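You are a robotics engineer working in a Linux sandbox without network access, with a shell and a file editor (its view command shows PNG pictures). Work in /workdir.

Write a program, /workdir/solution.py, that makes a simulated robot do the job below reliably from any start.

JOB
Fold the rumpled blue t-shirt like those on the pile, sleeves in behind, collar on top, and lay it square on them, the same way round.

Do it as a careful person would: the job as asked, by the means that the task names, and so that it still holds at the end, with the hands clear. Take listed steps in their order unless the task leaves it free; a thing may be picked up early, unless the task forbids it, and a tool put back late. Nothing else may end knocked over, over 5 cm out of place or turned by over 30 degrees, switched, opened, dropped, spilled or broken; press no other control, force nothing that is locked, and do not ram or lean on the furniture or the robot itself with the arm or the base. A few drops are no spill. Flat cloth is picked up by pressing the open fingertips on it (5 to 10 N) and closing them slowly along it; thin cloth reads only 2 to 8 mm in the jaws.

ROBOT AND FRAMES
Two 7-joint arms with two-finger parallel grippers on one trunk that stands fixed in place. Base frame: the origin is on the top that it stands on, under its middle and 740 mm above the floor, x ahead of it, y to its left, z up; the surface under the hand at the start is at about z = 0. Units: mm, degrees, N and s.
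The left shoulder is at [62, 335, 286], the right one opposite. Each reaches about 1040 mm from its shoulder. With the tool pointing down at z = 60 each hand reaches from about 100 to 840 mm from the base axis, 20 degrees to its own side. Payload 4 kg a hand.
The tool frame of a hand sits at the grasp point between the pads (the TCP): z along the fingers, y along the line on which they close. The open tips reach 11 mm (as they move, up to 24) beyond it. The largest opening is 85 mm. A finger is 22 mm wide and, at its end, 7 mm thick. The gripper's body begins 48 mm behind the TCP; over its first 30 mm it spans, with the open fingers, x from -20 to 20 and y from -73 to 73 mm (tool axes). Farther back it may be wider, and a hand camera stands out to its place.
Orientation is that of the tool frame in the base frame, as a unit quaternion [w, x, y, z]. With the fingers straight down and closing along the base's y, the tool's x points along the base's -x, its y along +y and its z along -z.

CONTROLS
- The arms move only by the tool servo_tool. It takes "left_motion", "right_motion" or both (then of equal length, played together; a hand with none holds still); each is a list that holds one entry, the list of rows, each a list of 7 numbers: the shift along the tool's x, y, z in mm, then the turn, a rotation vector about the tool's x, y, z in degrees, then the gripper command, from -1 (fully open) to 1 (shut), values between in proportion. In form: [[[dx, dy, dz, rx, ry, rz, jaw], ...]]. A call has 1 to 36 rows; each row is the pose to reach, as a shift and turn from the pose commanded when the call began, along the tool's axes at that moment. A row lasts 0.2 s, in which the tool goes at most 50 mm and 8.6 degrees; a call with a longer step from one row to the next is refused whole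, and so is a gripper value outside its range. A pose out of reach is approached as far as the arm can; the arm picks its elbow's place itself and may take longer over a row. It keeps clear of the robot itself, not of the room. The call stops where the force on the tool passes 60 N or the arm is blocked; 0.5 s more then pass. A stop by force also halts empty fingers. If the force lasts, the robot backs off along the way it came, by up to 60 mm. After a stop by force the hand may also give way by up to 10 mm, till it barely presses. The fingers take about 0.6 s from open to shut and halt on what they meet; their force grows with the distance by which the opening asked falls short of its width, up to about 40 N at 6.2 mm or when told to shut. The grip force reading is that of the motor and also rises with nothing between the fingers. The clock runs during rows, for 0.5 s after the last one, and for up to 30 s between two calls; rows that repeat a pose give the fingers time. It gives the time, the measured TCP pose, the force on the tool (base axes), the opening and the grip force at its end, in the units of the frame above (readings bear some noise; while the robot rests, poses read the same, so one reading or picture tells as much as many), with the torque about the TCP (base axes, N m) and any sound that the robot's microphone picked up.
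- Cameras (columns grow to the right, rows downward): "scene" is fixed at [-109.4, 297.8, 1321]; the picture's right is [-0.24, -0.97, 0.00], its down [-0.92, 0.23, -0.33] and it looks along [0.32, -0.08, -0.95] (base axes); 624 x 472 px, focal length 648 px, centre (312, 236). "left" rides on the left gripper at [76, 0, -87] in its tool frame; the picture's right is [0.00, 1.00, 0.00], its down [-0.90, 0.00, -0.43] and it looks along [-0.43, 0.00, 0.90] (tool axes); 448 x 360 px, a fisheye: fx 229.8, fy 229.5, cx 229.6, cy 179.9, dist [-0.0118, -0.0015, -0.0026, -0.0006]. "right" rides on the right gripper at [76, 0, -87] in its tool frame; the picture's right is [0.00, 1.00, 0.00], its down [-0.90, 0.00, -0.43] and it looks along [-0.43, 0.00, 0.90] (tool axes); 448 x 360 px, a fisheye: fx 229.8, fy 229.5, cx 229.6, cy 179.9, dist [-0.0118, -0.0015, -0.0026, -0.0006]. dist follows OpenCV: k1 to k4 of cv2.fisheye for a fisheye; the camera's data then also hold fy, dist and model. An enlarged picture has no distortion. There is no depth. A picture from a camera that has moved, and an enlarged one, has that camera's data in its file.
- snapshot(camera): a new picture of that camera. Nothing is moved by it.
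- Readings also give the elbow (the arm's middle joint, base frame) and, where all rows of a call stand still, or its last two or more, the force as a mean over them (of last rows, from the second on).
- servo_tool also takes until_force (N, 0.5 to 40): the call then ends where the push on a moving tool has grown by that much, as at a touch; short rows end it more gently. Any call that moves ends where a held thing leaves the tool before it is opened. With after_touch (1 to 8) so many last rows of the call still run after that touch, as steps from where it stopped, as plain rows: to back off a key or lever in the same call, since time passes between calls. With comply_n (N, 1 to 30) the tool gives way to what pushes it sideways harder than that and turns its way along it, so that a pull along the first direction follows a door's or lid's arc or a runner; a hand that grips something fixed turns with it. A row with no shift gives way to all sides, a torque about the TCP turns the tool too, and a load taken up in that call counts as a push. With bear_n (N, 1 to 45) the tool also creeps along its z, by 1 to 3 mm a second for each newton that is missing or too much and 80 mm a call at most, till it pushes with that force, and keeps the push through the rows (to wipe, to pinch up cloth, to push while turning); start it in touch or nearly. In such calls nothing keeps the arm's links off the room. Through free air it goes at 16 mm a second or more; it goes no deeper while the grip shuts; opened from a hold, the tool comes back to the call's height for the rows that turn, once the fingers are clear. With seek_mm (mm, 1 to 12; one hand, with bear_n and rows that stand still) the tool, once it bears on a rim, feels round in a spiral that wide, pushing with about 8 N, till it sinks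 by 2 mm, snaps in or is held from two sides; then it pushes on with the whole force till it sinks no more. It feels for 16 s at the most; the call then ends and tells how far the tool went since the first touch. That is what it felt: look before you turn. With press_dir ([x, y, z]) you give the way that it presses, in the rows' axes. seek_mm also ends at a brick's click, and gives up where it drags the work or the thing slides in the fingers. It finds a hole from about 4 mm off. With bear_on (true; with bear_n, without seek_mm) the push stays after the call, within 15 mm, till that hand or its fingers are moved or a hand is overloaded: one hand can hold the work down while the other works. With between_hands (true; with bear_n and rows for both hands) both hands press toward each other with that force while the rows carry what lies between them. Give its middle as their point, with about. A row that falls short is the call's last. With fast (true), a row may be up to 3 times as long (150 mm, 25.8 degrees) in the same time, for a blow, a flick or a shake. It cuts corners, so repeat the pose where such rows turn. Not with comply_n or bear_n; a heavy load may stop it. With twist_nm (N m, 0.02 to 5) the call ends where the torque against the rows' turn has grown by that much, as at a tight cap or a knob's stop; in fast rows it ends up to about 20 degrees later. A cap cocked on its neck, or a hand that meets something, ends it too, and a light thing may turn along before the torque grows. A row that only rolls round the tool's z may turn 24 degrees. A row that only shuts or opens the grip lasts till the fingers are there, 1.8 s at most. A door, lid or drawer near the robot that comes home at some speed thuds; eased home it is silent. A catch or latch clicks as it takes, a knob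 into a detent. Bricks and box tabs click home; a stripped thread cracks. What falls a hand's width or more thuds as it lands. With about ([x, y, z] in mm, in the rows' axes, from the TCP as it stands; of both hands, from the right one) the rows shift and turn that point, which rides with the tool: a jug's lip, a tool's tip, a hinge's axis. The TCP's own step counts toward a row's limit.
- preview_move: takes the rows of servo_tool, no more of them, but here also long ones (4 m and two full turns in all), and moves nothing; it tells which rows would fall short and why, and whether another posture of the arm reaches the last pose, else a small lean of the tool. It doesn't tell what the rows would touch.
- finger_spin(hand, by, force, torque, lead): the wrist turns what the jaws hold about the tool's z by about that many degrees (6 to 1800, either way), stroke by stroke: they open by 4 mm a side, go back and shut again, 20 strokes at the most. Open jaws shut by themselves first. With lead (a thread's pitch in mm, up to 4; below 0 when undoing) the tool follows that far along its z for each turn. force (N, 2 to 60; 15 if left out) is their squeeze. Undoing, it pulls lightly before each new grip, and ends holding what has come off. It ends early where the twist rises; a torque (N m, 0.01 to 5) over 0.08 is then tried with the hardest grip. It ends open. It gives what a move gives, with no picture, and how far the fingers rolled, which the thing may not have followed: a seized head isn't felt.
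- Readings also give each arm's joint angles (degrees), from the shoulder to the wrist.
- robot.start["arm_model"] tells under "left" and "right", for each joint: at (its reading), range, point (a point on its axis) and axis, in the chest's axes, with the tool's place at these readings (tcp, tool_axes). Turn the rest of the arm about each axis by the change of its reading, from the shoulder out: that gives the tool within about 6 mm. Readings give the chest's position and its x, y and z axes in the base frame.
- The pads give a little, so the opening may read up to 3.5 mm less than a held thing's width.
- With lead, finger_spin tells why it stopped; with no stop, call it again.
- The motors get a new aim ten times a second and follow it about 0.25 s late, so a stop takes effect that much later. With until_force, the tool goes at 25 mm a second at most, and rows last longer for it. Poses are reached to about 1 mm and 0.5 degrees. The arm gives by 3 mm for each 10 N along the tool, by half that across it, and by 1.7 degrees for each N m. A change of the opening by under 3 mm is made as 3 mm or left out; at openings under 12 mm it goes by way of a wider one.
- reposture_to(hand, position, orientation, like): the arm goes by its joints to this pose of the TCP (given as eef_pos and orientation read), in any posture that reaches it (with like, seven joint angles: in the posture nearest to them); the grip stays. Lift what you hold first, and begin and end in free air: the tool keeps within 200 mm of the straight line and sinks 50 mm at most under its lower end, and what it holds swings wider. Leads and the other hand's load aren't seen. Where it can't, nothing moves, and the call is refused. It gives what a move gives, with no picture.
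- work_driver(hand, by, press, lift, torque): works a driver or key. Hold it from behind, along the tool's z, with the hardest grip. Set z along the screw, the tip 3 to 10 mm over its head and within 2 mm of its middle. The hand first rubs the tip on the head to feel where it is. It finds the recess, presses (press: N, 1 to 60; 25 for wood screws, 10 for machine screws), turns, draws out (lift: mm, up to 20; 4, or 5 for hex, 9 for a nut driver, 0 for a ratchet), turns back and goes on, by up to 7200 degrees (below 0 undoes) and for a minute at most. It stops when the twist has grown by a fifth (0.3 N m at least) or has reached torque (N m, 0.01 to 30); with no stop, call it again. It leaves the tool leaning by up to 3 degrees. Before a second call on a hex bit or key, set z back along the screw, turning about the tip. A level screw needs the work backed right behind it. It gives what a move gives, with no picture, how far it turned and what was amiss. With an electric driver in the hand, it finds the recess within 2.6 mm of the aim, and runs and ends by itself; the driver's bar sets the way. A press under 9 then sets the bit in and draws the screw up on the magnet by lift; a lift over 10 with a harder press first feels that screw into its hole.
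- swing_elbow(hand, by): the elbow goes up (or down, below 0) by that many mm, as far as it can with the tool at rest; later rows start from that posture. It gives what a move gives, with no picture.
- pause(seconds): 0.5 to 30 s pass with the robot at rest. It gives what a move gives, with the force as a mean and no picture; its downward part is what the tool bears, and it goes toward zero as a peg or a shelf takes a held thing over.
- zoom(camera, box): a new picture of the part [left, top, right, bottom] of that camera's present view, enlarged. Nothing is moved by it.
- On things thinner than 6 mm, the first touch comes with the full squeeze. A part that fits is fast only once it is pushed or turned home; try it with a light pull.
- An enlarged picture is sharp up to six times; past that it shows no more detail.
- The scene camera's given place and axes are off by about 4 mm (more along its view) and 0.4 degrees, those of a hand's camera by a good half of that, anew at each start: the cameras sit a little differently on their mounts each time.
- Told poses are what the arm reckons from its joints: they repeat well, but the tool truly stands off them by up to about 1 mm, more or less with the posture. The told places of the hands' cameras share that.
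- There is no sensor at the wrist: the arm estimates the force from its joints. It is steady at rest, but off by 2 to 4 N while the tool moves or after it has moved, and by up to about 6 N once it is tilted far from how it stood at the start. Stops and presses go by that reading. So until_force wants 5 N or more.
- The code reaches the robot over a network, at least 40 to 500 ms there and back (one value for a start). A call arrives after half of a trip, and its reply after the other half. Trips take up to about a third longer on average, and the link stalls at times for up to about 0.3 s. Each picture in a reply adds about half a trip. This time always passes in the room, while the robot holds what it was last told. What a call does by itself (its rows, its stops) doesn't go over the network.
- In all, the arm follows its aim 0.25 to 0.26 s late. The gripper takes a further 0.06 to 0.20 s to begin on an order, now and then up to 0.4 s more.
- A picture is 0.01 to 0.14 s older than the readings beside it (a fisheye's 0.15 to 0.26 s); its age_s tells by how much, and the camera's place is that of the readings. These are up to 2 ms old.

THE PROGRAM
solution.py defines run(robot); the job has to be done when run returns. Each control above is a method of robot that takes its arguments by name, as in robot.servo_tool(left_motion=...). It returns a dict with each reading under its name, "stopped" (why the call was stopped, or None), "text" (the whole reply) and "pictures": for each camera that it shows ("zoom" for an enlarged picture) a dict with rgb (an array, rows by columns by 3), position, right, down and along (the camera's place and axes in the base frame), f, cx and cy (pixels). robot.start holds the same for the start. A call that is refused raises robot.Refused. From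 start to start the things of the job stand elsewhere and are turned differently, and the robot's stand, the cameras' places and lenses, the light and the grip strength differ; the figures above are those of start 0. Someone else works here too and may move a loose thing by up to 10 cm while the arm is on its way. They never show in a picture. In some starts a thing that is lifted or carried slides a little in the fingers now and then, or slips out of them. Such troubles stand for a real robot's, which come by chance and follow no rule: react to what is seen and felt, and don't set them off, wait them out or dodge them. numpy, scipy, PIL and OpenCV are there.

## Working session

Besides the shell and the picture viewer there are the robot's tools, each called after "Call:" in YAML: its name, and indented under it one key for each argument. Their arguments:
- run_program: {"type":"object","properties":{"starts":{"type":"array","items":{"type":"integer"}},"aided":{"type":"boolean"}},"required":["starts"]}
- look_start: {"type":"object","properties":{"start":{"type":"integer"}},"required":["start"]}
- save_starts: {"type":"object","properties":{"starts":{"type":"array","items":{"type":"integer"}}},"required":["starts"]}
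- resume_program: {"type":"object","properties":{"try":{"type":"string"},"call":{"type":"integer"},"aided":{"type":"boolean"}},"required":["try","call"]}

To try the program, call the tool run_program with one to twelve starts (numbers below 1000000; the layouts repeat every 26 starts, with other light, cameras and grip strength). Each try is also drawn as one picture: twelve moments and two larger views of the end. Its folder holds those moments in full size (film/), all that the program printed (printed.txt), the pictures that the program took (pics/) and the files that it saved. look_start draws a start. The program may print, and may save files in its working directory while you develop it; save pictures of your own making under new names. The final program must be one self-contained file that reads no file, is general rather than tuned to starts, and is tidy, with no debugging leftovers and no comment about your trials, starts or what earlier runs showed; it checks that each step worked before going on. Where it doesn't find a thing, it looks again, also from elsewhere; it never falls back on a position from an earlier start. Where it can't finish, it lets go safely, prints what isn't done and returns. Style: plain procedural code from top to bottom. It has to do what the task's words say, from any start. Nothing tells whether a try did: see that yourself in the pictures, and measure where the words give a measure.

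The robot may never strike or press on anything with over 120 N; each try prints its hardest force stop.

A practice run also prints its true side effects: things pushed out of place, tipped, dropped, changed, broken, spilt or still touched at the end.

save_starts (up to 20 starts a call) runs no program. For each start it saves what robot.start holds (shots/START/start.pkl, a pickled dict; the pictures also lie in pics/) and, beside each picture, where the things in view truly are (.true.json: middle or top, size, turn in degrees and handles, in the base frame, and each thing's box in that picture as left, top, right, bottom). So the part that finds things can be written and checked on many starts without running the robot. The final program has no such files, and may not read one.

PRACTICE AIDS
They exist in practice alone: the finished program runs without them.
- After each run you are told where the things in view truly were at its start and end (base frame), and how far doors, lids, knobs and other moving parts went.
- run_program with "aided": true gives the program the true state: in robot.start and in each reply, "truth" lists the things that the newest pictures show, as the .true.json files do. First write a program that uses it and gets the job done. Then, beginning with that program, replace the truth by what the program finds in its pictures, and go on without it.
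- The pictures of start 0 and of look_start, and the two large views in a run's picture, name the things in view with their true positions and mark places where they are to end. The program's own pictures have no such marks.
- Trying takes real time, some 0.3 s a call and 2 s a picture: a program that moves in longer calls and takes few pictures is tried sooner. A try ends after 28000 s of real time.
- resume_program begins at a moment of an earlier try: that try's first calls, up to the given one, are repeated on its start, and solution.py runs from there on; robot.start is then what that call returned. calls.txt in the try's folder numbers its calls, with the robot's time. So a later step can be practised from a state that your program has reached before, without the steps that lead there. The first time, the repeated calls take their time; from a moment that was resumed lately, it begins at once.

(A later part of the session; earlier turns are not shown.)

```bash
cd /workdir && cat src/3_see.py; cat mk.sh; cat tools/lg.sh
```

```text
# ------------------------------------------------------------------ seeing

def pixels(picture, points, z):
    """Where points at height z show in a hand camera's picture, and whether they do."""
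    offset = np.stack([points.real, points.imag, np.full(points.shape, z)], -1) - picture["position"]
    flat = offset @ picture["right"] + 1j * (offset @ picture["down"])
    angle = np.arctan2(abs(flat), offset @ picture["along"])
    flat *= angle * np.polyval([*picture["dist"][::-1], 1], angle ** 2) / (abs(flat) + 1e-9)
    column, row = picture["cx"] + picture["f"] * flat.real, picture["cy"] + picture["fy"] * flat.imag
    height, width = picture["rgb"].shape[:2]
    fingers = (flat.imag > 0.34) | (abs(abs(flat.real) - 0.39) < 0.6 * flat.imag - 0.01) & (flat.imag > 0.1)
    seen = (angle < 1.03) & (column > 1) & (column < width - 2) & (row > 1) & ~fingers
    return column.astype(np.float32), row.astype(np.float32), seen


def sample(image, points):
    index = (points - CORNER) / CELL
    return image[np.clip(np.rint(index.real), 0, CELLS - 1).astype(int), np.clip(np.rint(index.imag), 0, CELLS - 1).astype(int)]


def opened(mask, cells):
    disc = cv2.getStructuringElement(cv2.MORPH_ELLIPSE, (cells, cells))
    return cv2.morphologyEx(mask.astype(np.uint8), cv2.MORPH_OPEN, disc) > 0


def depth_in(mask):
    """Distance from a mask's outline, in mm, positive inside."""
    inside, outside = (cv2.distanceTransform(m.astype(np.uint8), cv2.DIST_L2, 5) for m in (mask, ~mask))
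    return CELL * np.where(mask, inside - 0.5, 0.5 - outside)


def glaring(picture):
    return (picture["rgb"].min(2) > 245).mean() > 0.15


def plan_view(picture, z=5):
    """A picture seen from above at height z, in colours relative to the table's."""
    column, row, seen = pixels(picture, PLAN, z)
    rgb = cv2.remap(cv2.GaussianBlur(picture["rgb"], (0, 0), 0.6), column, row, cv2.INTER_LINEAR)
    on_table = world["on_table"] if "on_table" in world else abs(PLAN - 200) < 450
    colours = rgb[seen & on_table]
    if len(colours) < 500:
        colours = rgb[seen]
    split = cv2.threshold(colours[:, 0].copy(), 0, 255, cv2.THRESH_OTSU)[0]
    colour = rgb.astype(np.float32) / np.median(colours[colours[:, 0] > split], axis=0).astype(np.float32)
    red, green, blue = colour.transpose(2, 0, 1)
    cloth = opened(seen & ((blue - red > 0.04) & (red > 0.6) if glaring(picture) else blue - 1.25 * red > 0.08), 3)
    labels, count = ndimage.label(seen & ~cloth)
    size, by_cloth, by_edge = (np.bincount(labels[where], minlength=count + 1)
                               for where in (seen, ndimage.binary_dilation(cloth), ndimage.binary_dilation(~seen)))
    filled = cloth | (labels > 0) & ((size * CELL ** 2 < 22000) & (by_cloth > 1.8 * by_edge))[labels]
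    return {"seen": seen, "cloth": filled, "print": filled & (red > 0.65), "red": red, "blue": blue, "z": z, "eye": picture["position"],
            "tan": seen & (red > 1.2 * blue) & (red > 0.55),
            "table": seen & (green > 0.7) & (abs(blue - red) < 0.11 * green) & (abs(green - red) < 0.07 * green)}


def photo(hand):
    """A picture from a hand's camera, taken again if it is badly exposed."""
    for _ in range(2):
        picture = rig["robot"].snapshot(camera=hand)["pictures"][hand]
        rig["n"] += 1; log(" ", rig["n"], "snap", hand)  #dev
        if hand == "scene": return  #dev
        rig["dazzled"][hand] = glaring(picture)
        if not glaring(picture) and np.percentile(picture["rgb"], 90) > 70:
            break
    return picture


def pile_box():
    return (place(world["pile"], -FOLD_LENGTH / 2), world["pile"][1]), FOLD_LENGTH / 2, FOLD_HALF


def in_pile(points):
    """Depth of points in the pile's outline, with its sloping shoulders."""
    at = local(world["pile"], points)
    slope = over(abs(at.imag), NECK_HALF) * SEAM_DOWN / (SEAM_HALF - NECK_HALF)
    return np.minimum(inside(pile_box(), points), -0.9 * (at.real + slope))


def patches(mask):
    """The middles of the two largest patches in a mask."""
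    labels, count = ndimage.label(ndimage.binary_dilation(mask, iterations=12))
    return [PLAN[mask & (labels == 1 + i)].mean() for i in np.argsort(-np.bincount(labels[mask], minlength=count + 1)[1:])[:2]]


def find_table(views):
    """The rectangle round the robot's foot that holds the most table and the least else."""
    votes = sum(np.where(view["table"], 1.0, -1.0) * (view["seen"] & ~view["cloth"]) for view in views)
    votes = np.clip(votes, -1, 1) - 0.02
    steps = np.arange(-1100, 1101, 10.0)
    middle, best = len(steps) // 2, (-np.inf,)
    for way in turn(np.arange(0, 90, 1.5)):
        grid = sample(np.pad(votes[1:-1, 1:-1], 1, constant_values=-0.02), way * (steps[:, None] + 1j * steps))
        spans = [slice(middle - 15, middle + 15)] * 2
        for axis in (0, 1) * 3:
            sums = np.cumsum(grid[:, spans[1]].sum(1) if axis == 0 else grid[spans[0]].sum(0))
            spans[axis] = slice(np.argmin(sums[:middle - 10]) + 1, middle + 10 + np.argmax(sums[middle + 10:]) + 1)
        best = max(best, (grid[spans[0], spans[1]].sum(), bearing(way), *[(steps[s][0], steps[s][-1]) for s in spans]))
    way, (x0, x1), (y0, y1) = turn(best[1]), best[2], best[3]
    halves = (x1 - x0) / 2 + 5, (y1 - y0) / 2 + 5
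    return (way * complex(x0 + x1, y0 + y1) / 2, way * (1 if halves[0] > halves[1] else 1j)), max(halves), min(halves)


def find_bench(views):
    """The bench with the tan top that stands against a long edge of the table, as a box that points away from it."""
    votes = sum(np.where(view["tan"], 1, -1) * view["seen"] for view in views)
    (centre, way), length, half = world["table"]
    along, beyond = np.arange(-length - 200, length + 200, 10), half + np.arange(-60, 170, 10)
    bench, most = ((centre + 5000j * way, 1j * way), 400, 400), 6
    for frame in ((centre, way), (centre, -way)):
        band = np.sign(sample(votes, place(frame, along[:, None] + 1j * beyond)))
        score = np.where((band[:, 10:] > 0).mean(1) > 0.15, 1, np.where(band[:, 10:].any(1), -1, 0.01))
        sums = np.r_[0, np.cumsum(score)]
        last = np.argmax(sums - np.minimum.accumulate(sums))
        first = np.argmin(sums[:last + 1])
        if sums[last] - sums[first] > most:
            share = (band[first:last] > 0).sum(0)
            edge, ends = beyond[np.argmax(share > share.max() / 2)] - 5, along[[first, last - 1]]
            bench = (place(frame, ends.mean() + 1j * (edge + 400)), 1j * frame[1]), 400, np.ptp(ends) / 2 + 100
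            most = sums[last] - sums[first]
    return bench


def top_edge(across):
    """The shirt's outline along the neck, shoulders and sleeves."""
    slope = np.interp(abs(across), [NECK_HALF, SEAM_HALF, SLEEVE_HALF], [0, SEAM_DOWN, SLEEVE_DOWN])
    return 1j * across - slope - NECK_DIP * over(1 - (across / NECK_HALF) ** 2)


def find_pile(view, centre):
    """The frame of a folded shirt whose print lies near centre, or None."""
    printed = PLAN[opened(view["print"], 2) & (abs(PLAN - centre) < 190)]
    if len(printed) < 300:
        return None
    side, back = np.linspace(-125, 125, 21), np.linspace(-70, -320, 9)
    outline = np.r_[top_edge(side) - 6, back + 139j, 4 - FOLD_LENGTH + 1j * side[::-2], back[::-1] - 139j] + FOLD_LENGTH / 2
    band, depth = mesh([-42, -48, -54], side[3:-3]), depth_in(view["cloth"])
    centre, way = printed.mean(), 1
    for size, angles in ((6, np.arange(0, 360, 4.0)), (2.5, np.arange(-4, 4.1)), (1, np.arange(-1.2, 1.3, 0.3))):
        steps = size * np.arange(-4, 5)
        frames = (centre + mesh(steps, steps))[:, None, None], (way * turn(angles))[:, None]
        at = place(frames, outline)
        miss = np.where(sample(view["seen"], at), np.minimum(abs(sample(depth, at)), 12), 6).mean(-1)
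        way_round = (sample(view["red"], place(frames, band)) - sample(view["red"], place(frames, -band))).mean(-1)
        i, j = np.unravel_index(np.argmin(miss - 15 * np.minimum(way_round, 0.15)), miss.shape)
        centre, way = frames[0][i, 0, 0], frames[1][j, 0]
    log("pile", fr((centre, way)), "miss %.1f %.2f" % (miss[i, j], way_round[i, j]))  #dev
    return (centre + FOLD_LENGTH / 2 * way, way) if miss[i, j] < 6 and way_round[i, j] > 0.08 else None


def piece(mask, core):
    """The connected part of a mask that holds the most of core, unless that is a mere scrap."""
    labels, _ = ndimage.label(opened(mask, 5))
    sizes = np.bincount(labels[core], minlength=2)[1:] * CELL ** 2
    return ndimage.binary_dilation((labels == 1 + np.argmax(sizes)) & (sizes.max() > 2500), iterations=4) & mask


def find_shirt(view):
    """Adds to a view where it can tell about the loose shirt, the shirt's mask there, and its silhouette, which may take in the pile."""
    eye = complex(*view["eye"][:2])
    at_top = in_pile(eye + (PLAN - eye) * (view["eye"][2] - PILE_Z) / (view["eye"][2] - view["z"]))
    on_table = view["seen"] & (inside(world["table"], PLAN) > -15)
    view["pile_moved"] = (view["table"] & ~view["cloth"] & (at_top > 15)).sum() * CELL ** 2 > 3000
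    view["known"] = on_table & (np.maximum(in_pile(PLAN), at_top) < -13)
    view["shirt"] = piece(view["cloth"] & view["known"], view["known"])
    view["silhouette"] = piece(view["cloth"] & on_table, view["shirt"]) | view["shirt"]
    return view


def outline_of(mask):
    """The outline of a mask, counter-clockwise, with a point every CELL."""
    cells = max(cv2.findContours(mask.astype(np.uint8), cv2.RETR_EXTERNAL, cv2.CHAIN_APPROX_NONE)[0], key=len)[::-1, 0]
    points = CORNER + CELL * (ndimage.gaussian_filter1d(cells.astype(float), 1.2, axis=0, mode="wrap") @ [1j, 1])
    if (points.conj() * np.roll(points, -1)).imag.sum() < 0:
        points = points[::-1]
    return along_line(np.r_[points, points[0]])


def fit_shape(view, corners):
    """The mean miss and the frame with which a shape best follows the shirt's outline."""
    outline, shape = outline_of(view["shirt"]), along_line(corners)
    runs = outline[(np.arange(len(outline))[:, None] + np.arange(len(shape))) % len(outline)]
    ways = unit(runs @ (shape - shape.mean()).conj())[:, None]
    origins = runs.mean(1, keepdims=True) - ways * shape.mean()
    miss = (abs(runs - place((origins, ways), shape)) + 12 * ~sample(depth_in(view["known"]) > 4, runs)).mean(1)
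    i = np.argmin(miss)
    return miss[i], (origins[i, 0], ways[i, 0])


def find_ends(view):
    """The open ends of the shirt: sleeve tips with their side of the shirt, and a corner of the hem with side 0."""
    hem_miss, hem = fit_shape(view, HEM_SHAPE)
    sleeves = [(view["yoke"], side) for side in (1, -1) if view["yoke"]]
    for side, shape in ((1, SLEEVE_SHAPE), (-1, SLEEVE_SHAPE[::-1].conj())):
        miss, frame = fit_shape(view, shape)
        log("   sleeve", side, "%.1f hem %.1f" % (miss, hem_miss))  #dev
        if miss < min(4, hem_miss):
            sleeves.append((frame, side))
    ends = [(place(frame, top_edge(side * SLEEVE_HALF)), side if face_up(view, frame) else -side) for frame, side in sleeves]
    return ends + [(place(hem, HEM_SHAPE[1]), 0)] * int(hem_miss < 5.3 and not sleeves)


def find_yoke(view):
    """The shirt's frame and the edges of its shoulders from the neck outward, if they lie open.

    The neck is a hollow between two corners of the outline, with a straight edge beyond each.
    """
    outline = outline_of(view["silhouette"])
    first, count = (a.ravel()[:, None] for a in np.meshgrid(np.arange(len(outline)), np.arange(36, 69)))
    neck = outline[np.rint(first + count * np.linspace(0, 1, 15)).astype(int) % len(outline)]
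    edges = outline[np.array([first - np.arange(110), first + count + np.arange(110)]) % len(outline)]
    chord = neck[:, -1:] - neck[:, :1]
    frame = (neck[:, :1] + neck[:, -1:]) / 2, chord / (abs(chord) + 1e-6) / 1j + 1e-9
    neck, bow = local(frame, neck), 1 - np.linspace(-1, 1, 15) ** 2
    dip = -neck.real @ bow / (bow @ bow)
    miss = 0.6 * abs(neck.real + dip[:, None] * bow).mean(1) + 0.2 * abs(dip - 18) + 0.035 * abs(abs(chord[:, 0]) - 2 * NECK_HALF)
    corner = bearing((np.roll(outline, -6) - outline) / (outline - np.roll(outline, 6) + 1e-6))
    smooth = []
    for side, edge, end in zip((-1, 1), local(frame, edges), (first, first + count)):
        run = edge[:, 26] - edge[:, 0] + 1e-6
        miss += 0.4 * abs(((edge[:, :27] - edge[:, :1]) / run[:, None]).imag).mean(1) * abs(run) + 0.04 * abs(side * bearing(run) - 115)
        miss += 0.1 * over(38, corner[end[:, 0] % len(outline)])
        smooth.append((abs(corner[(end + side * np.arange(10, 110)) % len(outline)]) < 18).mean(1))
    miss += 8 * (1 - np.maximum(*smooth))
    clear = depth_in(view["known"]) > 4
    miss += 9 * (~sample(clear, np.c_[place(frame, neck), edges[0, :, :30], edges[1, :, :30]])).mean(1)
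    printed = PLAN[opened(view["print"] & view["shirt"], 2)]
    if len(printed) > 150:
        miss += np.minimum(0.03 * abs(local(frame, printed.mean())[:, 0] + PRINT_DOWN), 4) - 1.5
    i = np.argmin(miss)
    frame = frame[0][i, 0], frame[1][i, 0]
    chest = place(frame, mesh(np.arange(-150, -50, 20), np.arange(-100, 101, 20)))
    filled = (sample(view["shirt"], chest) | ~sample(view["known"], chest)).mean()
    far = abs(first[:, 0] - first[i, 0]) > 30  #dev
    log("yoke", fr(frame), "miss %.1f next %.1f filled %.2f dip %.0f chord %.0f" % (miss[i], miss[far].min(), filled, dip[i], abs(chord[i, 0])), ri(local(frame, edges[:, i, 30])), len(printed) and ri(local(frame, printed.mean())))  #dev
    return (frame, edges[:, i]) if miss[i] < 8.3 and dip[i] > 5 and abs(chord[i, 0]) > 110 and filled > 0.85 else (None, None)


def shoulders_clear(view):
    """Whether both shoulders run straight into their sleeves, with no fold of the body near enough to be pinched with them."""
    pattern = along_line(top_edge(np.arange(NECK_HALF, WIDE_GRIP + 1.0)))
    bend = abs(pattern - pattern[0]) - abs(view["edges"] - view["edges"][:, :1])[:, :len(pattern)]
    body = sample(view["shirt"] | ~view["known"], place(view["yoke"], mesh(np.arange(-165, -110, 5), [-200, 200])))
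    log("   clear", np.round(bend.max(1), 1), body.mean())  #dev
    return bend.max() < 5 and body.all()


def print_pattern(down, across):
    def soft(depth):
        return np.clip(depth / 5 + 0.5, 0, 1)

    return sum(np.einsum("i,j,k", soft(np.minimum(down - top, bottom - down)), soft(half - abs(across)), colour)
               for top, bottom, half, *colour in PRINT_BANDS).astype(np.float32)


def find_print(view, mask):
    """The frame of the shirt within mask, if the print on its chest lies flat in view. A flap may hide its upper part."""
    around = ndimage.binary_dilation(mask, iterations=14) & view["cloth"]
    printed = PLAN[opened(view["print"] & around, 2)]
    if len(printed) < 70:
        return None
    ink = np.dstack([np.where(around, view[colour], np.median(view[colour][around])) for colour in ("red", "blue")])
    middle = complex(np.median(printed.real), np.median(printed.imag))
    from_bulk = middle - PLAN[mask].mean()
    for top, least, doubt in [(140, 0.78, 180), (182, 0.7, 180)] + [(210, 0.55, 30)] * int(abs(from_bulk) > 90):
        centre, way = middle, turn(bearing(from_bulk))
        for step, reach, angles in ((3, 48, np.arange(-doubt, doubt, 3.0)), (1, 5, np.arange(-2.5, 2.6, 0.5))):
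            pattern = print_pattern(np.arange(top, 246, step), np.arange(-120, 121, step))
            grid = (PRINT_DOWN - np.arange(top - reach, 246 + reach, step))[:, None] + 1j * np.arange(-120 - reach, 121 + reach, step)
            cells = [(place((centre, way * turn(angle)), grid) - CORNER) / CELL for angle in angles]
            scores = np.array([cv2.matchTemplate(cv2.remap(ink, np.float32(at.imag), np.float32(at.real), cv2.INTER_LINEAR),
                                                 pattern, cv2.TM_CCOEFF_NORMED) for at in cells])
            k, i, j = np.unravel_index(np.argmax(scores), scores.shape)
            way = way * turn(angles[k])
            centre += way * complex(reach - step * i, step * j - reach)
        log("print", fr((centre + PRINT_DOWN * way, way)), top, "%.2f" % scores.max())  #dev
        if scores.max() > least:
            return centre + PRINT_DOWN * way, way
    return None


def face_up(view, frame):
    return sample(view["print"], place(frame, mesh(np.arange(-280, -120, 4), np.arange(-130, 131, 4)))).sum() > 25


def cross_fold(view, frame):
    """How far below the neck the cloth ends, and by how many degrees that edge is askew; None where it doesn't show."""
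    down, across = np.arange(200, 520), np.arange(-190, 191, 10.0)
    columns = place(frame, 1j * across[:, None] - down)
    ends = np.argmin(np.c_[sample(view["shirt"], columns)[:, :-1], np.zeros(len(across), bool)], axis=1)
    shown = sample(view["known"], place(frame, 1j * across - down[ends] - 3)) & (ends > 0) | (down[ends] > FOLD_LENGTH + 40)
    log("ends", ri(np.where(shown, down[ends], 0)[::2]))  #dev
    if shown.sum() < 6:
        return None
    slope = stats.theilslopes(down[ends][shown], across[shown])[0] if np.ptp(across[shown]) > 150 else 0
    return np.median((down[ends] - slope * across)[shown]), np.degrees(slope)


def side_edges(view, frame, down):
    """How far the cloth reaches from the middle to either side, that far below the neck."""
    across = np.arange(SHIRT_HALF + 1.0)
    lines = place(frame, np.arange(-30, 31, 10) - down + 1j * np.multiply.outer([1, -1], across)[..., None])
    cloth = (sample(view["shirt"] | ~view["known"], lines) | (inside(world["table"], lines) < 15)).all(-1)
    return np.cumprod(cloth, axis=1).sum(1)


def past_pile(view):
    """How far cloth reaches past the pile's edges at most, and how far it sticks out of its own straight sides."""
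    (centre, way), length, half = pile_box()
    eye, farthest, most = complex(*view["eye"][:2]), 0, 0
    for outward, depth, width in ((1, length, half), (1j, half, length), (-1, length, half), (-1j, half, length)):
        edge = centre + depth * way * outward, way * outward
        lines = place(edge, np.arange(-60, 70) + 1j * np.arange(10 - width, width - 9, 5)[:, None])
        reach = np.cumprod(sample(view["cloth"], lines), axis=1).sum(1) - 60
        wall = over(local(edge, eye).real) * view["z"] / view["eye"][2]
        farthest = max(farthest, reach.max() - wall)
        most = max(most, 0 if outward == 1 else reach.max() - np.percentile(reach, 65))
        log("   past", outward, "wall %.0f" % wall, ri(reach[::3]))  #dev
    return farthest, most


def creases(view, chest):
    """The area of the creases on top of the folded shirt, away from its rim, its collar and its print."""
    shade, at = np.log(np.maximum(view["blue"], 0.02)), local(chest, PLAN)
    ridges = abs(ndimage.gaussian_filter(shade, 1) - ndimage.gaussian_filter(shade, 3)) > 0.06
    top = (depth_in(view["cloth"]) > 22) & (inside(pile_box(), PLAN) > 5) & (at.real < -70)
    return (ridges & top & (abs(at + 5) > 118) & (inside(((-192, 1), 62, 125), at) < 0)).sum() * CELL ** 2


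#!/bin/sh
cd /workdir; cat src/[1-6]_*.py > solution.py; python3 -m py_compile solution.py
#!/bin/sh
r=$1; shift
for s in "$@"; do echo "=== $s"; grep -v "^  [0-9]* \(t \|snap\|zoom\)" /workdir/runs/${r}_start$s/log.txt | grep -v "^pile\|^ends\|^table\|^tail\|^{\|^Traceback\|^  File\|^    \|^trail\|^weighed\|^run\|^Timeout\|^$" | grep -v "OFF.*\[\]\|as was asked" | uniq | cut -c1-170; done
```

```bash
cd /workdir && for r in $(ls runs | sed 's/_.*//' | sort -u); do n=$(ls -d runs/${r}_start* 2>/dev/null | grep -v png | wc -l); f=$(ls runs/${r}_start*/log.txt 2>/dev/null| head -1); [ -n "$f" ] && echo "$r n=$n $(grep ' real ' $f | tail -1 | cut -c1-40)"; done; sh tools/lg.sh 019 84 98 79 97 | grep -v "^   \|^print\|^yoke"
```

```text
007 n=12 7 down t 31.1 real 570  l[428, -164, 20]
008 n=12   46 t 116.6 real 2172  l[353,501,425] f
009 n=12   94 t 298.3 real 3606  l[353,500,425] f
010 n=9   25 t 42.7 real 63  l[355,500,424] f[-1
011 n=12   57 t 154.5 real 2729  l[354,500,423] f
012 n=7   15 t 50.6 real 55  l[296,799,416] f[1,
013 n=12   46 t 145.4 real 189  l[354,500,424] f[
014 n=9   34 t 116.5 real 134  l[355,500,424] f[
015 n=8   36 t 127.9 real 162  l[406,530,424] f[
016 n=12   141 t 422.7 real 4144  l[407,530,424] 
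017 n=12   77 t 238.8 real 2387  l[353,501,425] f
018 n=12   133 t 418.4 real 5672  l[357,383,424] 
019 n=12   106 t 343.2 real 5693  l[356,500,422] 
=== 84
heap right [147,-105]
tip [201,-18] hang 481
tip [382,-53] hang 750
spread left [306,-352]@-148.5 -1 cost 12
taut 828 from 643, grips 2
shoulders cost 0 -1.0
lay flat [456,-66]@67.9 down [[627,-222],[228,-74]] [[-92,209],[-92,-219]] to [170,-286]@-127.5 cost 334 run 380 left -1.0
taut 491 from 423, grips 429
expected flat [170,-286]@-127.5 None ('[16,4]', 0)
waist [233,220] cost 0
length fold [164,-302]@-127.9 [[545,-154],[224,96]] [[0,210],[0,-197]] to [414,96]@94.0 cost 565
taut 444 from 409, grips 407
PILE MOVED
expected doubled [414,96]@94.0 None ('[29,7]', 2)
lengths 351 skew -2.3 [85,235]
corner left [222,-240] sleeve left False
tip [337,-30] hang 481
tip [267,14] hang 588
tip [393,-35] hang 752
spread left [296,-358]@-146.0 -1 cost 8
taut 808 from 637, grips 2
shoulders cost 0 -1.0
lay flat [432,-26]@81.7 up [[637,-150],[205,-96]] [[-92,-208],[-92,219]] to [160,-280]@-130.0 cost 305 run 380 left -1.0
taut 482 from 427, grips 427
expected flat [160,-280]@-130.0 ('[-20,-2]', 2) ('[4,3]', 3)
waist [218,221] cost 0
length fold [160,-285]@-127.3 [[528,-125],[215,114]] [[0,195],[0,-198]] to [410,90]@94.0 cost 576
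taut 430 from 395, grips 393
=== 98
heap right [144,-113]
tip [119,-62] hang 447
tip [387,-103] hang 765
spread left [300,-366]@-145.5 -1 cost 12
taut 821 from 654, grips 2
shoulders cost 0 -1.0
lay flat [429,-59]@61.4 down [[581,-243],[195,-19]] [[-92,198],[-92,-219]] to [194,-306]@-132.5 cost 180 run 380 left -1.0
taut 481 from 426, grips 417
expected flat [194,-306]@-132.5 None ('[33,20]', 0)
waist [215,206] cost 0
corner left [158,15] sleeve left False
tip [303,-93] hang 706
tip [188,51] hang 783
spread left [300,-346]@-150.0 -1 cost 21
taut 826 from 673, grips 2
corner left [570,-52] sleeve left True
tip [371,-100] hang 751
spread left [304,-384]@-145.0 -1 cost 9
taut 768 from 637, grips 2
shoulders cost 0 -1.0
lay flat [415,-24]@72.9 down [[604,-172],[176,-38]] [[-92,220],[-92,-220]] to [194,-306]@-132.5 cost 180 run 380 left -1.0
taut 482 from 450, grips 440
expected flat [194,-306]@-132.5 None ('[13,30]', 4)
waist [235,219] cost 0
length fold [207,-336]@-128.3 [[591,-192],[271,61]] [[0,212],[0,-196]] to [406,60]@100.0 cost 354
taut 441 from 407, grips 408
PILE MOVED
expected doubled [406,60]@100.0 ('[23,-6]', -1) ('[20,-3]', 0)
lengths 348 skew -0.2 [239,242]
side fold [407,82]@99.0 1 left cost 0 [[275,-35],[311,-263]] to [559,-268]@58.7 [[383,-272],[263,-469]]
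taut 248 from 229, grips 231
=== 79
heap right [174,-100]
tip [108,-102] hang 429
tip [367,-129] hang 762
spread left [308,-328]@-148.0 -1 cost 23
taut 790 from 653, grips 2
corner left [430,-232] sleeve left True
tip [304,-80] hang 474
tip [334,71] hang 748
spread left [306,-366]@-144.0 -1 cost 21
taut 785 from 641, grips 2
corner left [105,-102] sleeve left False
tip [260,-129] hang 692
tip [198,-7] hang 740
spread left [310,-366]@-142.5 -1 cost 19
taut 795 from 630, grips 2
shoulders cost 0 -1.0
lay flat [374,-13]@80.2 down [[579,-128],[143,-49]] [[-92,220],[-92,-220]] to [182,-306]@-133.5 cost 104 run 430 left -1.0
taut 492 from 447, grips 439
expected flat [182,-306]@-133.5 None ('[11,-19]', 0)
waist [246,196] cost 0
length fold [160,-301]@-133.8 [[564,-201],[278,72]] [[0,223],[0,-173]] to [226,60]@132.5 cost 127
taut 432 from 397, grips 396
expected doubled [226,60]@132.5 ('[47,45]', 6) ('[49,53]', 6)
lengths 394 skew -5.7 [238,229]
corner left [262,-352] sleeve left False
tip [357,-73] hang 589
tip [207,127] hang 799
spread left [296,-322]@-149.0 -1 cost 28
=== 97
heap right [198,-98]
tip [208,-103] hang 372
tip [277,-115] hang 702
tip [238,71] hang 754
spread left [310,-314]@-147.5 -1 cost 17
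taut 762 from 644, grips 2
corner left [515,-158] sleeve left True
tip [370,-146] hang 768
spread left [306,-312]@-147.0 -1 cost 18
taut 779 from 658, grips 2
corner right [660,-208] sleeve right True
tip [234,29] hang 726
spread right [316,-332]@-146.0 -1 cost 81
taut 801 from 616, grips 2
corner left [558,-8] sleeve left True
tip [316,-45] hang 700
tip [225,-68] hang 656
tip [386,-138] hang 776
spread left [304,-308]@-147.5 -1 cost 20
taut 833 from 667, grips 2
shoulders cost 0 1.0
lay flat [385,11]@82.2 up [[588,-113],[148,-20]] [[-92,-218],[-92,218]] to [564,-294]@-42.0 cost 141 run 430 left 1.0
taut 501 from 451, grips 437
expected flat [564,-294]@-42.0 None ('[10,-31]', -2)
waist [226,223] cost 14
length fold [551,-323]@-43.8 [[438,66],[170,-213]] [[0,203],[0,-184]] to [452,128]@55.5 cost 50
taut 418 from 387, grips 387
```

```bash
cd /workdir && cat tools/dbg.py tools/seq.py; ls runs/019_start84 | head -20; grep -n "yoke\|clear\|snap" runs/019_start97/log.txt | cut -c1-160 | head -60
```

```text
# dbg.py RUN start.n ... : masks and yoke on given looks
import sys; sys.path[:0]=['/workdir/tools']
from seq import *
def pile_of(d):
    L=open(d+'/log.txt').read(); m=re.findall(r'pile \[(-?\d+),(-?\d+)\]@(-?[\d.]+) miss (\S+)',L); m=[x for x in m if float(x[3])<6][0]
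    w=S.turn(float(m[2])); return complex(int(m[0]),int(m[1]))+182*w,w
def view_at(run,key):
    i,n=map(int,key.split('.')); d=f'/workdir/runs/{run}_start{i}'
    f=[x[0] for x in looks(d) if x[2]==n][0]; setup(i); S.world['pile']=pile_of(d); p=load(f); return p,S.find_shirt(S.plan_view(p))
if __name__=='__main__':
    ims=[];lab=[]
    for key in sys.argv[2:]:
        p,v=view_at(sys.argv[1],key); im=planrgb(p); im=np.clip(im*1.2,0,255).astype(np.uint8); OUT.clear()
        outline(im,v['shirt'],(0,255,0)); S.HEAP_AREA=20000
        v['yoke'],v['edges']=S.find_yoke(v)
        if v['yoke']:
            for e in v['edges']: line(im,e,(0,255,255))
            S.shoulders_clear(v)
        print(key,int(v['shirt'].sum()*6.25),OUT)
        ims.append(cv2.resize(crop(im,S.PLAN[v['shirt']].mean(),160),None,fx=1.45,fy=1.45,interpolation=cv2.INTER_CUBIC)); lab.append(key)
    mont(ims,4,'/workdir/view/a.png',1,lab)
# seq.py RUN starts... : plan views of every look at the shirt, one row a start
import sys; sys.path[:0]=['/workdir/tools']
from looks import *
def looks(d):
    L=open(d+'/log.txt').read().split('\n'); fs={c:sorted(glob.glob(d+f'/pics/*_{c}.png'))[1:] for c in('left','right','scene')}; k={c:0 for c in fs}; out=[]; last=None
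    for j,l in enumerate(L):
        m=re.match(r'\s+(\d+) snap (\w+)',l)
        if not m: continue
        c=m.group(2); f=fs[c][k[c]] if k[c]<len(fs[c]) else None; k[c]+=1
        if c!='scene': last=(f,int(m.group(1)))
        elif last and last[1]==int(m.group(1))-1:
            what=next((x for x in L[j+1:] if re.match('heap|corner|lay flat|length fold|side fold|final|Trace',x)),'end')
            out.append((last[0],what.split()[0],last[1]))
    return out
if __name__=='__main__':
    rows=[]
    for i in sys.argv[2:]:
        rows.append([(draw(f,int(i),200,55 if w=='final' else 5,S.pile_box()[0][0] if 0 else (complex(*LAY[str(int(i)%26)]['pile'][0]) if w=='final' else None)),f'{i}.{n} {w}') for f,w,n in looks(f'/workdir/runs/{sys.argv[1]}_start{i}')[1:] if f])
    n=max(map(len,rows)); z=np.zeros((400,400,3),np.uint8)
    flat=[x for r in rows for x in r+[(z,'')]*(n-len(r))]
    mont([x[0] for x in flat],n,'/workdir/view/a.png',min(1,1900/400/n),[x[1] for x in flat])
calls.txt
film
film.png
log.txt
pics
printed.txt
solution.py
5:  4 snap left
6:  5 snap right
8:  7 snap left
9:  8 snap right
11:  10 snap left
12:  11 snap right
15:  13 snap right
19:  15 snap left
20:yoke [263,-180]@-61.8 miss 8.4 next 11.0 filled 0.93 dip 8 chord 96 [[-41,-109],[-34,110]] [-149,62]
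21:  16 snap scene
28:  21 snap left
36:  26 snap right
46:  31 snap left
61:  39 snap right
62:yoke [324,-32]@53.3 miss 10.2 next 11.2 filled 1.00 dip 16 chord 156 [[15,-151],[-62,119]] 0
63:  40 snap scene
82:  48 snap right
98:  56 snap right
99:yoke [367,28]@77.6 miss 2.5 next 9.5 filled 1.00 dip 15 chord 145 [[-32,-139],[-29,139]] [-173,-50]
104:  58 snap right
105:yoke [368,27]@77.8 miss 2.6 next 7.6 filled 1.00 dip 15 chord 148 [[-32,-140],[-29,140]] [-173,-49]
108:  59 snap scene
111:   clear [1.7 6.9] 0.9090909090909091
129:  68 snap left
141:  76 snap right
142:yoke [520,-9]@114.5 miss 10.4 next 12.5 filled 0.82 dip 1 chord 139 [[-73,-78],[-46,105]] 0
143:  77 snap scene
158:  83 snap right
166:  88 snap left
175:  93 snap right
192:  101 snap right
193:yoke [385,13]@82.4 miss 4.7 next 10.5 filled 1.00 dip 9 chord 152 [[-34,-140],[-14,146]] [-157,0]
197:  103 snap right
198:yoke [385,11]@82.2 miss 4.7 next 10.8 filled 1.00 dip 11 chord 147 [[-34,-137],[-15,143]] [-158,0]
200:  104 snap scene
203:   clear [3.2 4.2] 1.0
225:  116 snap left
226:yoke [643,-193]@-10.4 miss 12.1 next 13.7 filled 1.00 dip 24 chord 146 [[-48,-131],[17,144]] [-221,-33]
228:  117 snap scene
```

```bash
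cd /workdir && for s in 76 77 78 79 81 83 84 92 95 97 98 101; do echo "== $s"; grep "^yoke\|^   clear\|^spread\|^shoulders\|^corner\|^expected" runs/019_start$s/log.txt | awk '/^spread/{p=1;print "  S";next} /^shoulders|^corner/{if(p)print "    ->" $0; p=0} p{print "    " $0}' | cut -c1-150; done | head -170
```

```text
== 76
  S
    yoke [409,11]@51.3 miss 2.1 next 8.6 filled 1.00 dip 14 chord 144 [[-32,-138],[-28,140]] 0
       clear [1.2 1.4] 1.0
    ->shoulders cost 0 -1.0
  S
    yoke [505,-413]@-33.3 miss 1.8 next 9.7 filled 1.00 dip 18 chord 142 [[-29,-139],[-33,137]] 0
       clear [0.6 1.4] 1.0
    ->shoulders cost 0 -1.0
== 77
  S
    yoke [443,-71]@65.6 miss 3.5 next 8.1 filled 1.00 dip 12 chord 134 [[-41,-130],[-29,134]] 0
       clear [0.6 2.7] 1.0
    ->shoulders cost 0 -1.0
  S
    yoke [157,-154]@-140.2 miss 17.0 next 19.7 filled 0.02 dip -1 chord 108 [[-8,-124],[-64,80]] 0
    ->corner left [248,-165] sleeve left True
  S
== 78
  S
    yoke [415,481]@42.1 miss 2.8 next 9.7 filled 1.00 dip 14 chord 146 [[-35,-137],[-39,136]] 0
    yoke [414,481]@41.3 miss 2.4 next 9.5 filled 1.00 dip 13 chord 144 [[-33,-138],[-40,134]] 0
       clear [1.4 5.3] 0.7272727272727273
    ->corner left [502,105] sleeve left True
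  S
    yoke [488,379]@35.2 miss 2.0 next 11.0 filled 1.00 dip 15 chord 151 [[-27,-145],[-20,148]] [-156,3]
       clear [0.6 0.5] 1.0
    ->shoulders cost 0 1.0
== 79
  S
    yoke [278,-69]@64.0 miss 9.6 next 11.3 filled 0.80 dip 2 chord 154 [[-46,-134],[-15,135]] 0
    ->corner left [430,-232] sleeve left True
  S
    yoke [244,-63]@68.0 miss 7.5 next 10.9 filled 0.96 dip 23 chord 129 [[-10,-138],[-61,107]] 0
    yoke [246,-63]@67.0 miss 7.8 next 10.5 filled 0.93 dip 23 chord 128 [[-8,-138],[-60,107]] 0
       clear [ 1.3 39.5] 0.5
    ->corner left [105,-102] sleeve left False
  S
    yoke [374,-13]@80.2 miss 3.3 next 8.9 filled 1.00 dip 13 chord 133 [[-29,-134],[-30,133]] 0
       clear [2.1 2.7] 1.0
    ->shoulders cost 0 -1.0
  S
== 81
  S
    yoke [443,76]@12.7 miss 11.1 next 11.3 filled 0.91 dip -1 chord 147 [[-73,-81],[-11,147]] 0
    ->corner right [448,10] sleeve left True
  S
    yoke [438,387]@30.1 miss 0.5 next 9.5 filled 1.00 dip 17 chord 144 [[-29,-140],[-23,143]] [-165,8]
       clear [1.4 0.8] 1.0
    ->shoulders cost 0 1.0
  S
    yoke [282,486]@44.3 miss 8.7 next 9.8 filled 0.93 dip 4 chord 144 [[-19,-143],[-19,140]] 0
    ->corner right [440,230] sleeve left True
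== 83
  S
    yoke [473,-315]@25.8 miss 2.9 next 9.5 filled 1.00 dip 14 chord 135 [[-35,-133],[-26,136]] 0
       clear [1.6 1.7] 1.0
    ->shoulders cost 0 -1.0
  S
    yoke [397,4]@49.5 miss 1.9 next 8.8 filled 1.00 dip 16 chord 145 [[-33,-138],[-32,140]] 0
       clear [2.1 0.7] 1.0
    ->shoulders cost 1 -1.0
== 84
  S
    yoke [456,-66]@67.9 miss 3.5 next 9.5 filled 1.00 dip 13 chord 123 [[-30,-130],[-34,126]] 0
       clear [0.7 2.6] 1.0
    ->shoulders cost 0 -1.0
  S
    yoke [432,-26]@81.7 miss 2.7 next 10.4 filled 1.00 dip 13 chord 146 [[-35,-138],[-35,137]] [-172,61]
       clear [1.2 2.1] 1.0
    ->shoulders cost 0 -1.0
== 92
  S
    yoke [442,386]@27.8 miss 4.6 next 8.9 filled 1.00 dip 9 chord 126 [[-33,-128],[-31,129]] 0
       clear [2.3 2.2] 1.0
    ->shoulders cost 0 -1.0
  S
== 95
  S
    yoke [258,-227]@169.8 miss 9.8 next 11.7 filled 0.85 dip 9 chord 110 [[-57,-98],[-65,88]] 0
    ->corner left [260,-280] sleeve left False
  S
    yoke [482,-483]@-31.5 miss 3.0 next 9.3 filled 1.00 dip 13 chord 136 [[-34,-134],[-31,133]] 0
       clear [1.1 3.6] 1.0
    ->shoulders cost 0 -1.0
== 97
  S
    yoke [324,-32]@53.3 miss 10.2 next 11.2 filled 1.00 dip 16 chord 156 [[15,-151],[-62,119]] 0
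    ->corner left [515,-158] sleeve left True
  S
    yoke [367,28]@77.6 miss 2.5 next 9.5 filled 1.00 dip 15 chord 145 [[-32,-139],[-29,139]] [-173,-50]
    yoke [368,27]@77.8 miss 2.6 next 7.6 filled 1.00 dip 15 chord 148 [[-32,-140],[-29,140]] [-173,-49]
       clear [1.7 6.9] 0.9090909090909091
    ->corner right [660,-208] sleeve right True
  S
    yoke [520,-9]@114.5 miss 10.4 next 12.5 filled 0.82 dip 1 chord 139 [[-73,-78],[-46,105]] 0
    ->corner left [558,-8] sleeve left True
  S
    yoke [385,13]@82.4 miss 4.7 next 10.5 filled 1.00 dip 9 chord 152 [[-34,-140],[-14,146]] [-157,0]
    yoke [385,11]@82.2 miss 4.7 next 10.8 filled 1.00 dip 11 chord 147 [[-34,-137],[-15,143]] [-158,0]
       clear [3.2 4.2] 1.0
    ->shoulders cost 0 1.0
== 98
  S
    yoke [429,-59]@61.4 miss 2.5 next 9.4 filled 1.00 dip 14 chord 141 [[-32,-137],[-29,137]] 0
       clear [1.  2.8] 1.0
    ->shoulders cost 0 -1.0
  S
    yoke [510,-67]@113.9 miss 11.6 next 13.3 filled 0.84 dip -1 chord 132 [[-72,-78],[-38,102]] 0
    ->corner left [570,-52] sleeve left True
  S
    yoke [415,-24]@72.9 miss 2.2 next 8.5 filled 1.00 dip 15 chord 145 [[-35,-137],[-30,139]] 0
       clear [1.8 2.7] 1.0
    ->shoulders cost 0 -1.0
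== 101
  S
    yoke [456,-309]@32.8 miss 2.5 next 9.2 filled 1.00 dip 15 chord 135 [[-34,-133],[-30,134]] 0
       clear [1.6 1.5] 1.0
    ->shoulders cost 0 -1.0
  S
    yoke [428,-334]@-6.3 miss 8.1 next 9.6 filled 1.00 dip 9 chord 129 [[-36,-128],[-8,139]] 0
```

```bash
cd /workdir && python3 tools/dbg.py 019 78.38 97.58 97.76 98.69 79.34 79.56 81.35 95.35 2>&1 | tail -12 | cut -c1-250; for s in 78 98 79 81 95 77; do echo $s; grep -B1 "^yoke" runs/019_start$s/log.txt | grep -A1 snap | grep -v "^--" | paste - - | cut -c1-70; done
```

```text
78.38 165956 ['yoke [414,481]@41.3 miss 2.4 next 9.5 filled 1.00 dip 13 chord 144 [[-33,-138],[-40,134]] 0', '   clear [1.4 7.4] 0.8181818181818182']
97.58 109062 ['yoke [368,27]@77.8 miss 2.6 next 7.6 filled 1.00 dip 15 chord 148 [[-32,-140],[-29,140]] [-173,-49]', '   clear [1.7 6.9] 0.9090909090909091']
97.76 80856 ['yoke [520,-9]@114.5 miss 10.4 next 12.5 filled 0.82 dip 1 chord 139 [[-73,-78],[-46,105]] 0']
Traceback (most recent call last):
  File "/workdir/tools/dbg.py", line 13, in <module>
    p,v=view_at(sys.argv[1],key); im=planrgb(p); im=np.clip(im*1.2,0,255).astype(np.uint8); OUT.clear()
        ~~~~~~~^^^^^^^^^^^^^^^^^
  File "/workdir/tools/dbg.py", line 9, in view_at
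    f=[x[0] for x in looks(d) if x[2]==n][0]; setup(i); S.world['pile']=pile_of(d); p=load(f); return p,S.find_shirt(S.plan_view(p))
      ~~~~~~~~~~~~~~~~~~~~~~~~~~~~~~~~~~~^^^
IndexError: list index out of range
78
  17 snap left	yoke [169,53]@-138.3 miss 10.6 next 11.7 filled 0.93 di
  36 snap left	yoke [415,481]@42.1 miss 2.8 next 9.7 filled 1.00 dip 1
  38 snap left	yoke [414,481]@41.3 miss 2.4 next 9.5 filled 1.00 dip 1
  54 snap left	yoke [488,379]@35.2 miss 2.0 next 11.0 filled 1.00 dip 
  65 snap right	yoke [610,-20]@-31.1 miss 7.0 next 11.1 filled 1.00 di
  77 snap right	yoke [529,250]@45.5 miss 1.4 next 9.5 filled 1.00 dip 
98
  19 snap left	yoke [194,-202]@-69.4 miss 11.1 next 12.5 filled 0.91 d
  38 snap left	yoke [429,-59]@61.4 miss 2.5 next 9.4 filled 1.00 dip 1
  50 snap right	yoke [104,-135]@-138.5 miss 10.4 next 14.2 filled 0.95
  72 snap right	yoke [510,-67]@113.9 miss 11.6 next 13.3 filled 0.84 d
  87 snap left	yoke [415,-24]@72.9 miss 2.2 next 8.5 filled 1.00 dip 1
  97 snap right	yoke [273,106]@143.8 miss 13.3 next 14.5 filled 1.00 d
79
  18 snap left	yoke [235,-185]@-63.1 miss 11.6 next 14.1 filled 0.93 d
  37 snap right	yoke [278,-69]@64.0 miss 9.6 next 11.3 filled 0.80 dip
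  61 snap left	yoke [244,-63]@68.0 miss 7.5 next 10.9 filled 0.96 dip 
  63 snap left	yoke [246,-63]@67.0 miss 7.8 next 10.5 filled 0.93 dip 
  84 snap left	yoke [374,-13]@80.2 miss 3.3 next 8.9 filled 1.00 dip 1
  95 snap right	yoke [288,127]@142.6 miss 12.8 next 14.4 filled 1.00 d
  106 snap left	yoke [162,64]@138.8 miss 2.7 next 9.2 filled 1.00 dip 
81
  23 snap right	yoke [105,198]@125.3 miss 11.0 next 11.5 filled 0.95 d
  47 snap left	yoke [443,76]@12.7 miss 11.1 next 11.3 filled 0.91 dip 
  89 snap right	yoke [480,290]@45.4 miss 1.5 next 8.0 filled 1.00 dip 
  132 snap left	yoke [282,486]@44.3 miss 8.7 next 9.8 filled 0.93 dip 
95
  16 snap right	yoke [392,-250]@72.9 miss 9.9 next 12.2 filled 0.91 di
  47 snap right	yoke [258,-227]@169.8 miss 9.8 next 11.7 filled 0.85 d
  70 snap right	yoke [482,-483]@-31.5 miss 3.0 next 9.3 filled 1.00 di
  81 snap right	yoke [182,-72]@118.7 miss 12.3 next 12.3 filled 0.95 d
  92 snap right	yoke [208,-348]@-141.5 miss 11.1 next 11.4 filled 0.96
77
  16 snap left	yoke [184,-248]@-98.4 miss 9.1 next 13.0 filled 0.93 di
  35 snap right	yoke [443,-71]@65.6 miss 3.5 next 8.1 filled 1.00 dip 
  46 snap right	yoke [109,-139]@-144.3 miss 12.3 next 12.5 filled 1.00
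  58 snap left	yoke [205,73]@132.6 miss 2.0 next 10.4 filled 1.00 dip 
  99 snap right	yoke [157,-154]@-140.2 miss 17.0 next 19.7 filled 0.02
```

```bash
cd /workdir && python3 tools/dbg.py 019 78.38 97.58 97.39 97.76 98.72 79.37 79.63 81.47 81.132 95.47 77.99 2>&1 | tail -12 | cut -c1-60
```

```text
78.38 165956 ['yoke [414,481]@41.3 miss 2.4 next 9.5 filled 
97.58 109062 ['yoke [368,27]@77.8 miss 2.6 next 7.6 filled 1
97.39 74887 ['yoke [324,-32]@53.3 miss 10.2 next 11.2 filled
97.76 80856 ['yoke [520,-9]@114.5 miss 10.4 next 12.5 filled
98.72 82862 ['yoke [510,-67]@113.9 miss 11.6 next 13.3 fille
79.37 56593 ['yoke [278,-69]@64.0 miss 9.6 next 10.3 filled 
79.63 70437 ['yoke [246,-63]@67.0 miss 7.8 next 10.5 filled 
81.47 195993 ['yoke [443,76]@12.7 miss 11.1 next 11.5 filled
81.132 127600 ['yoke [282,486]@44.3 miss 8.7 next 9.8 filled
95.47 34425 ['yoke [258,-227]@169.8 miss 9.8 next 11.7 fille
77.99 12268 ['yoke [157,-154]@-140.2 miss 17.0 next 19.7 fil
```

View /workdir/view/a.png

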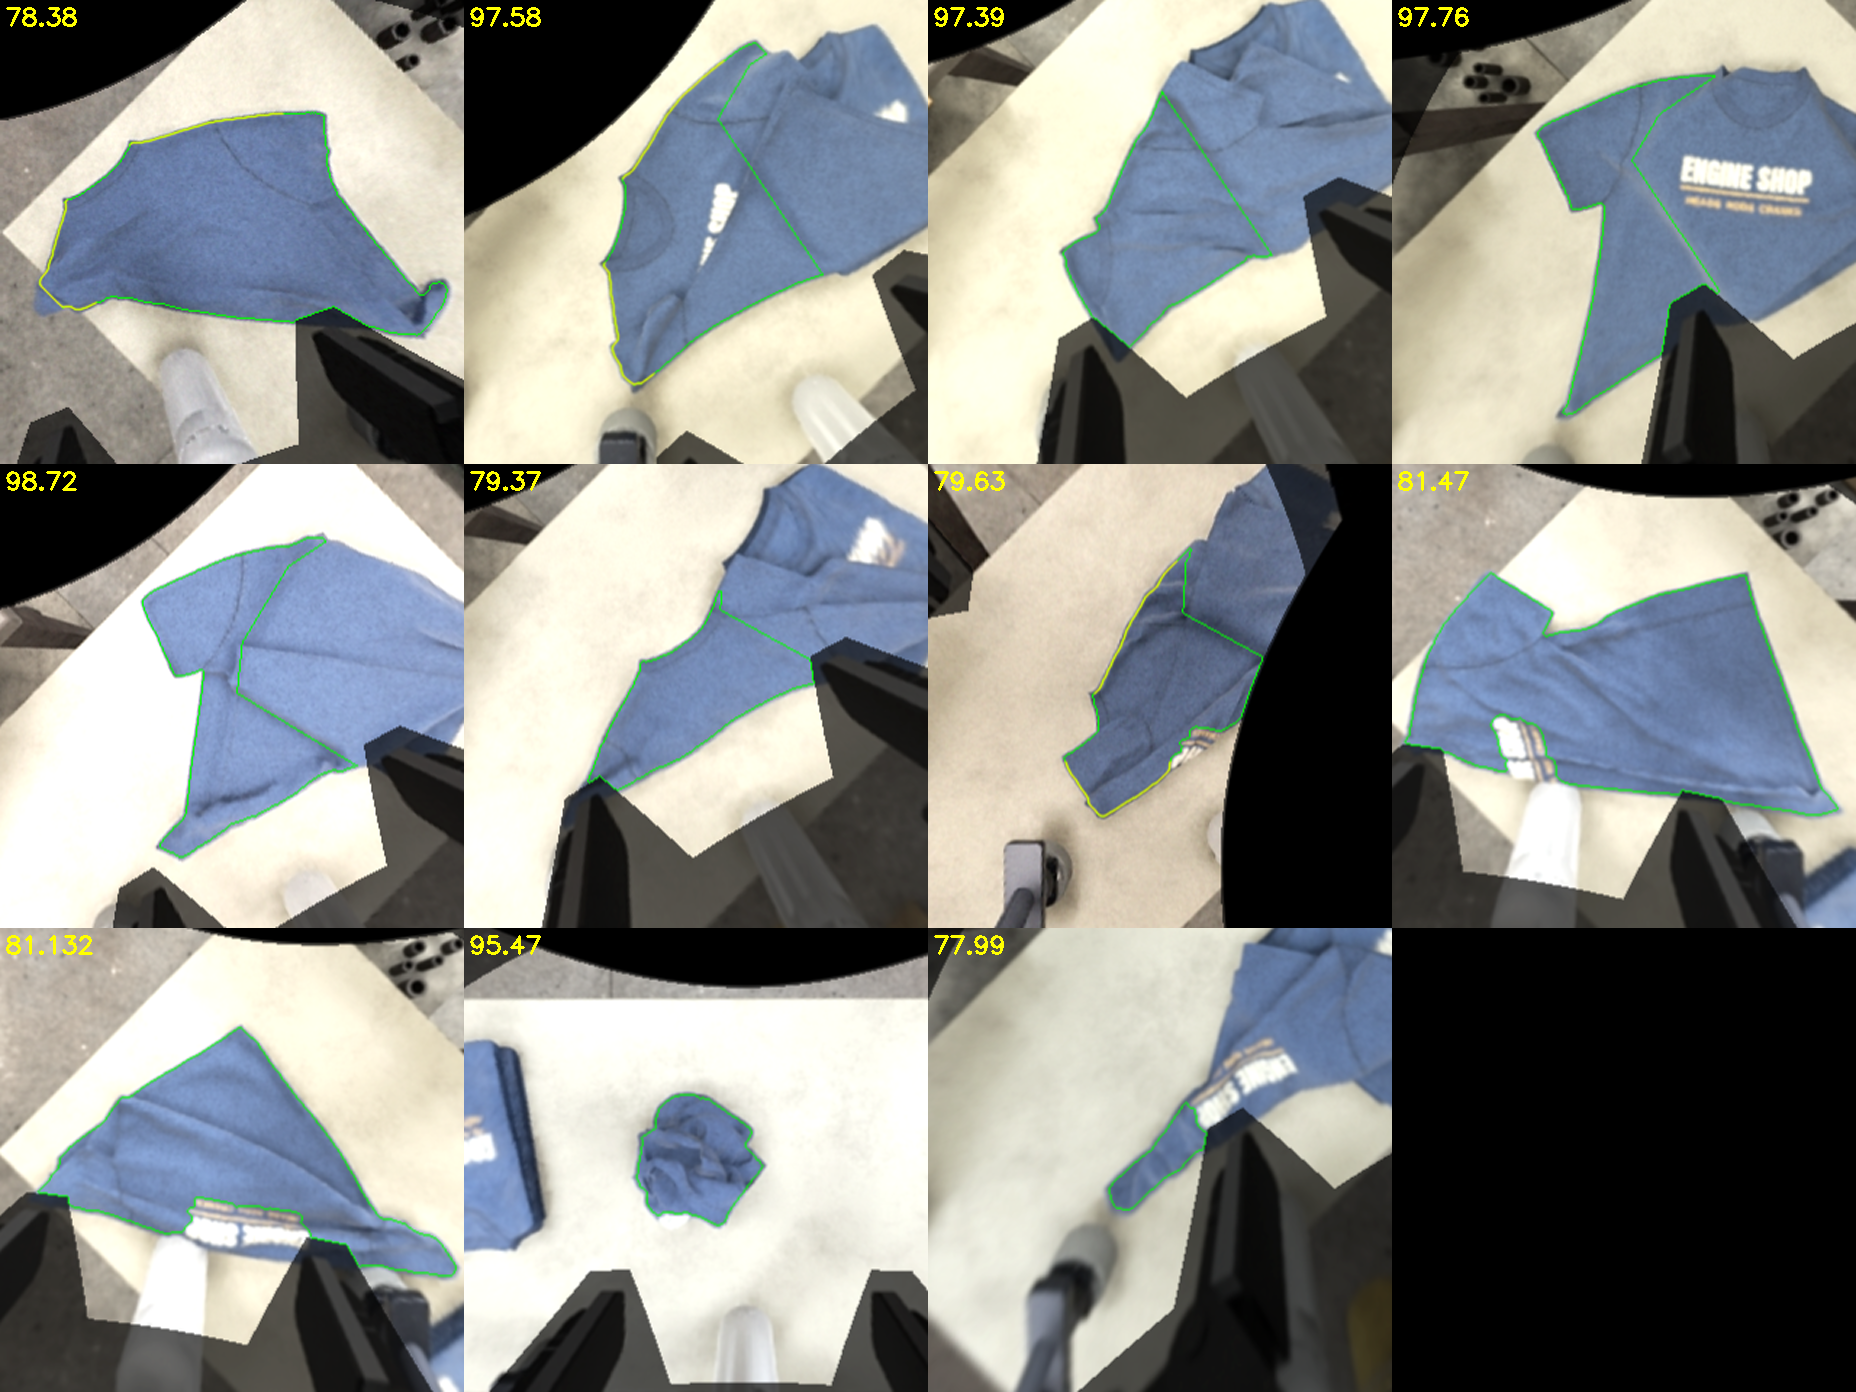

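```bash
cd /workdir && python3 tools/seq.py 019 84 98 79 2>&1 | tail -3
```

```text
(no output)
```

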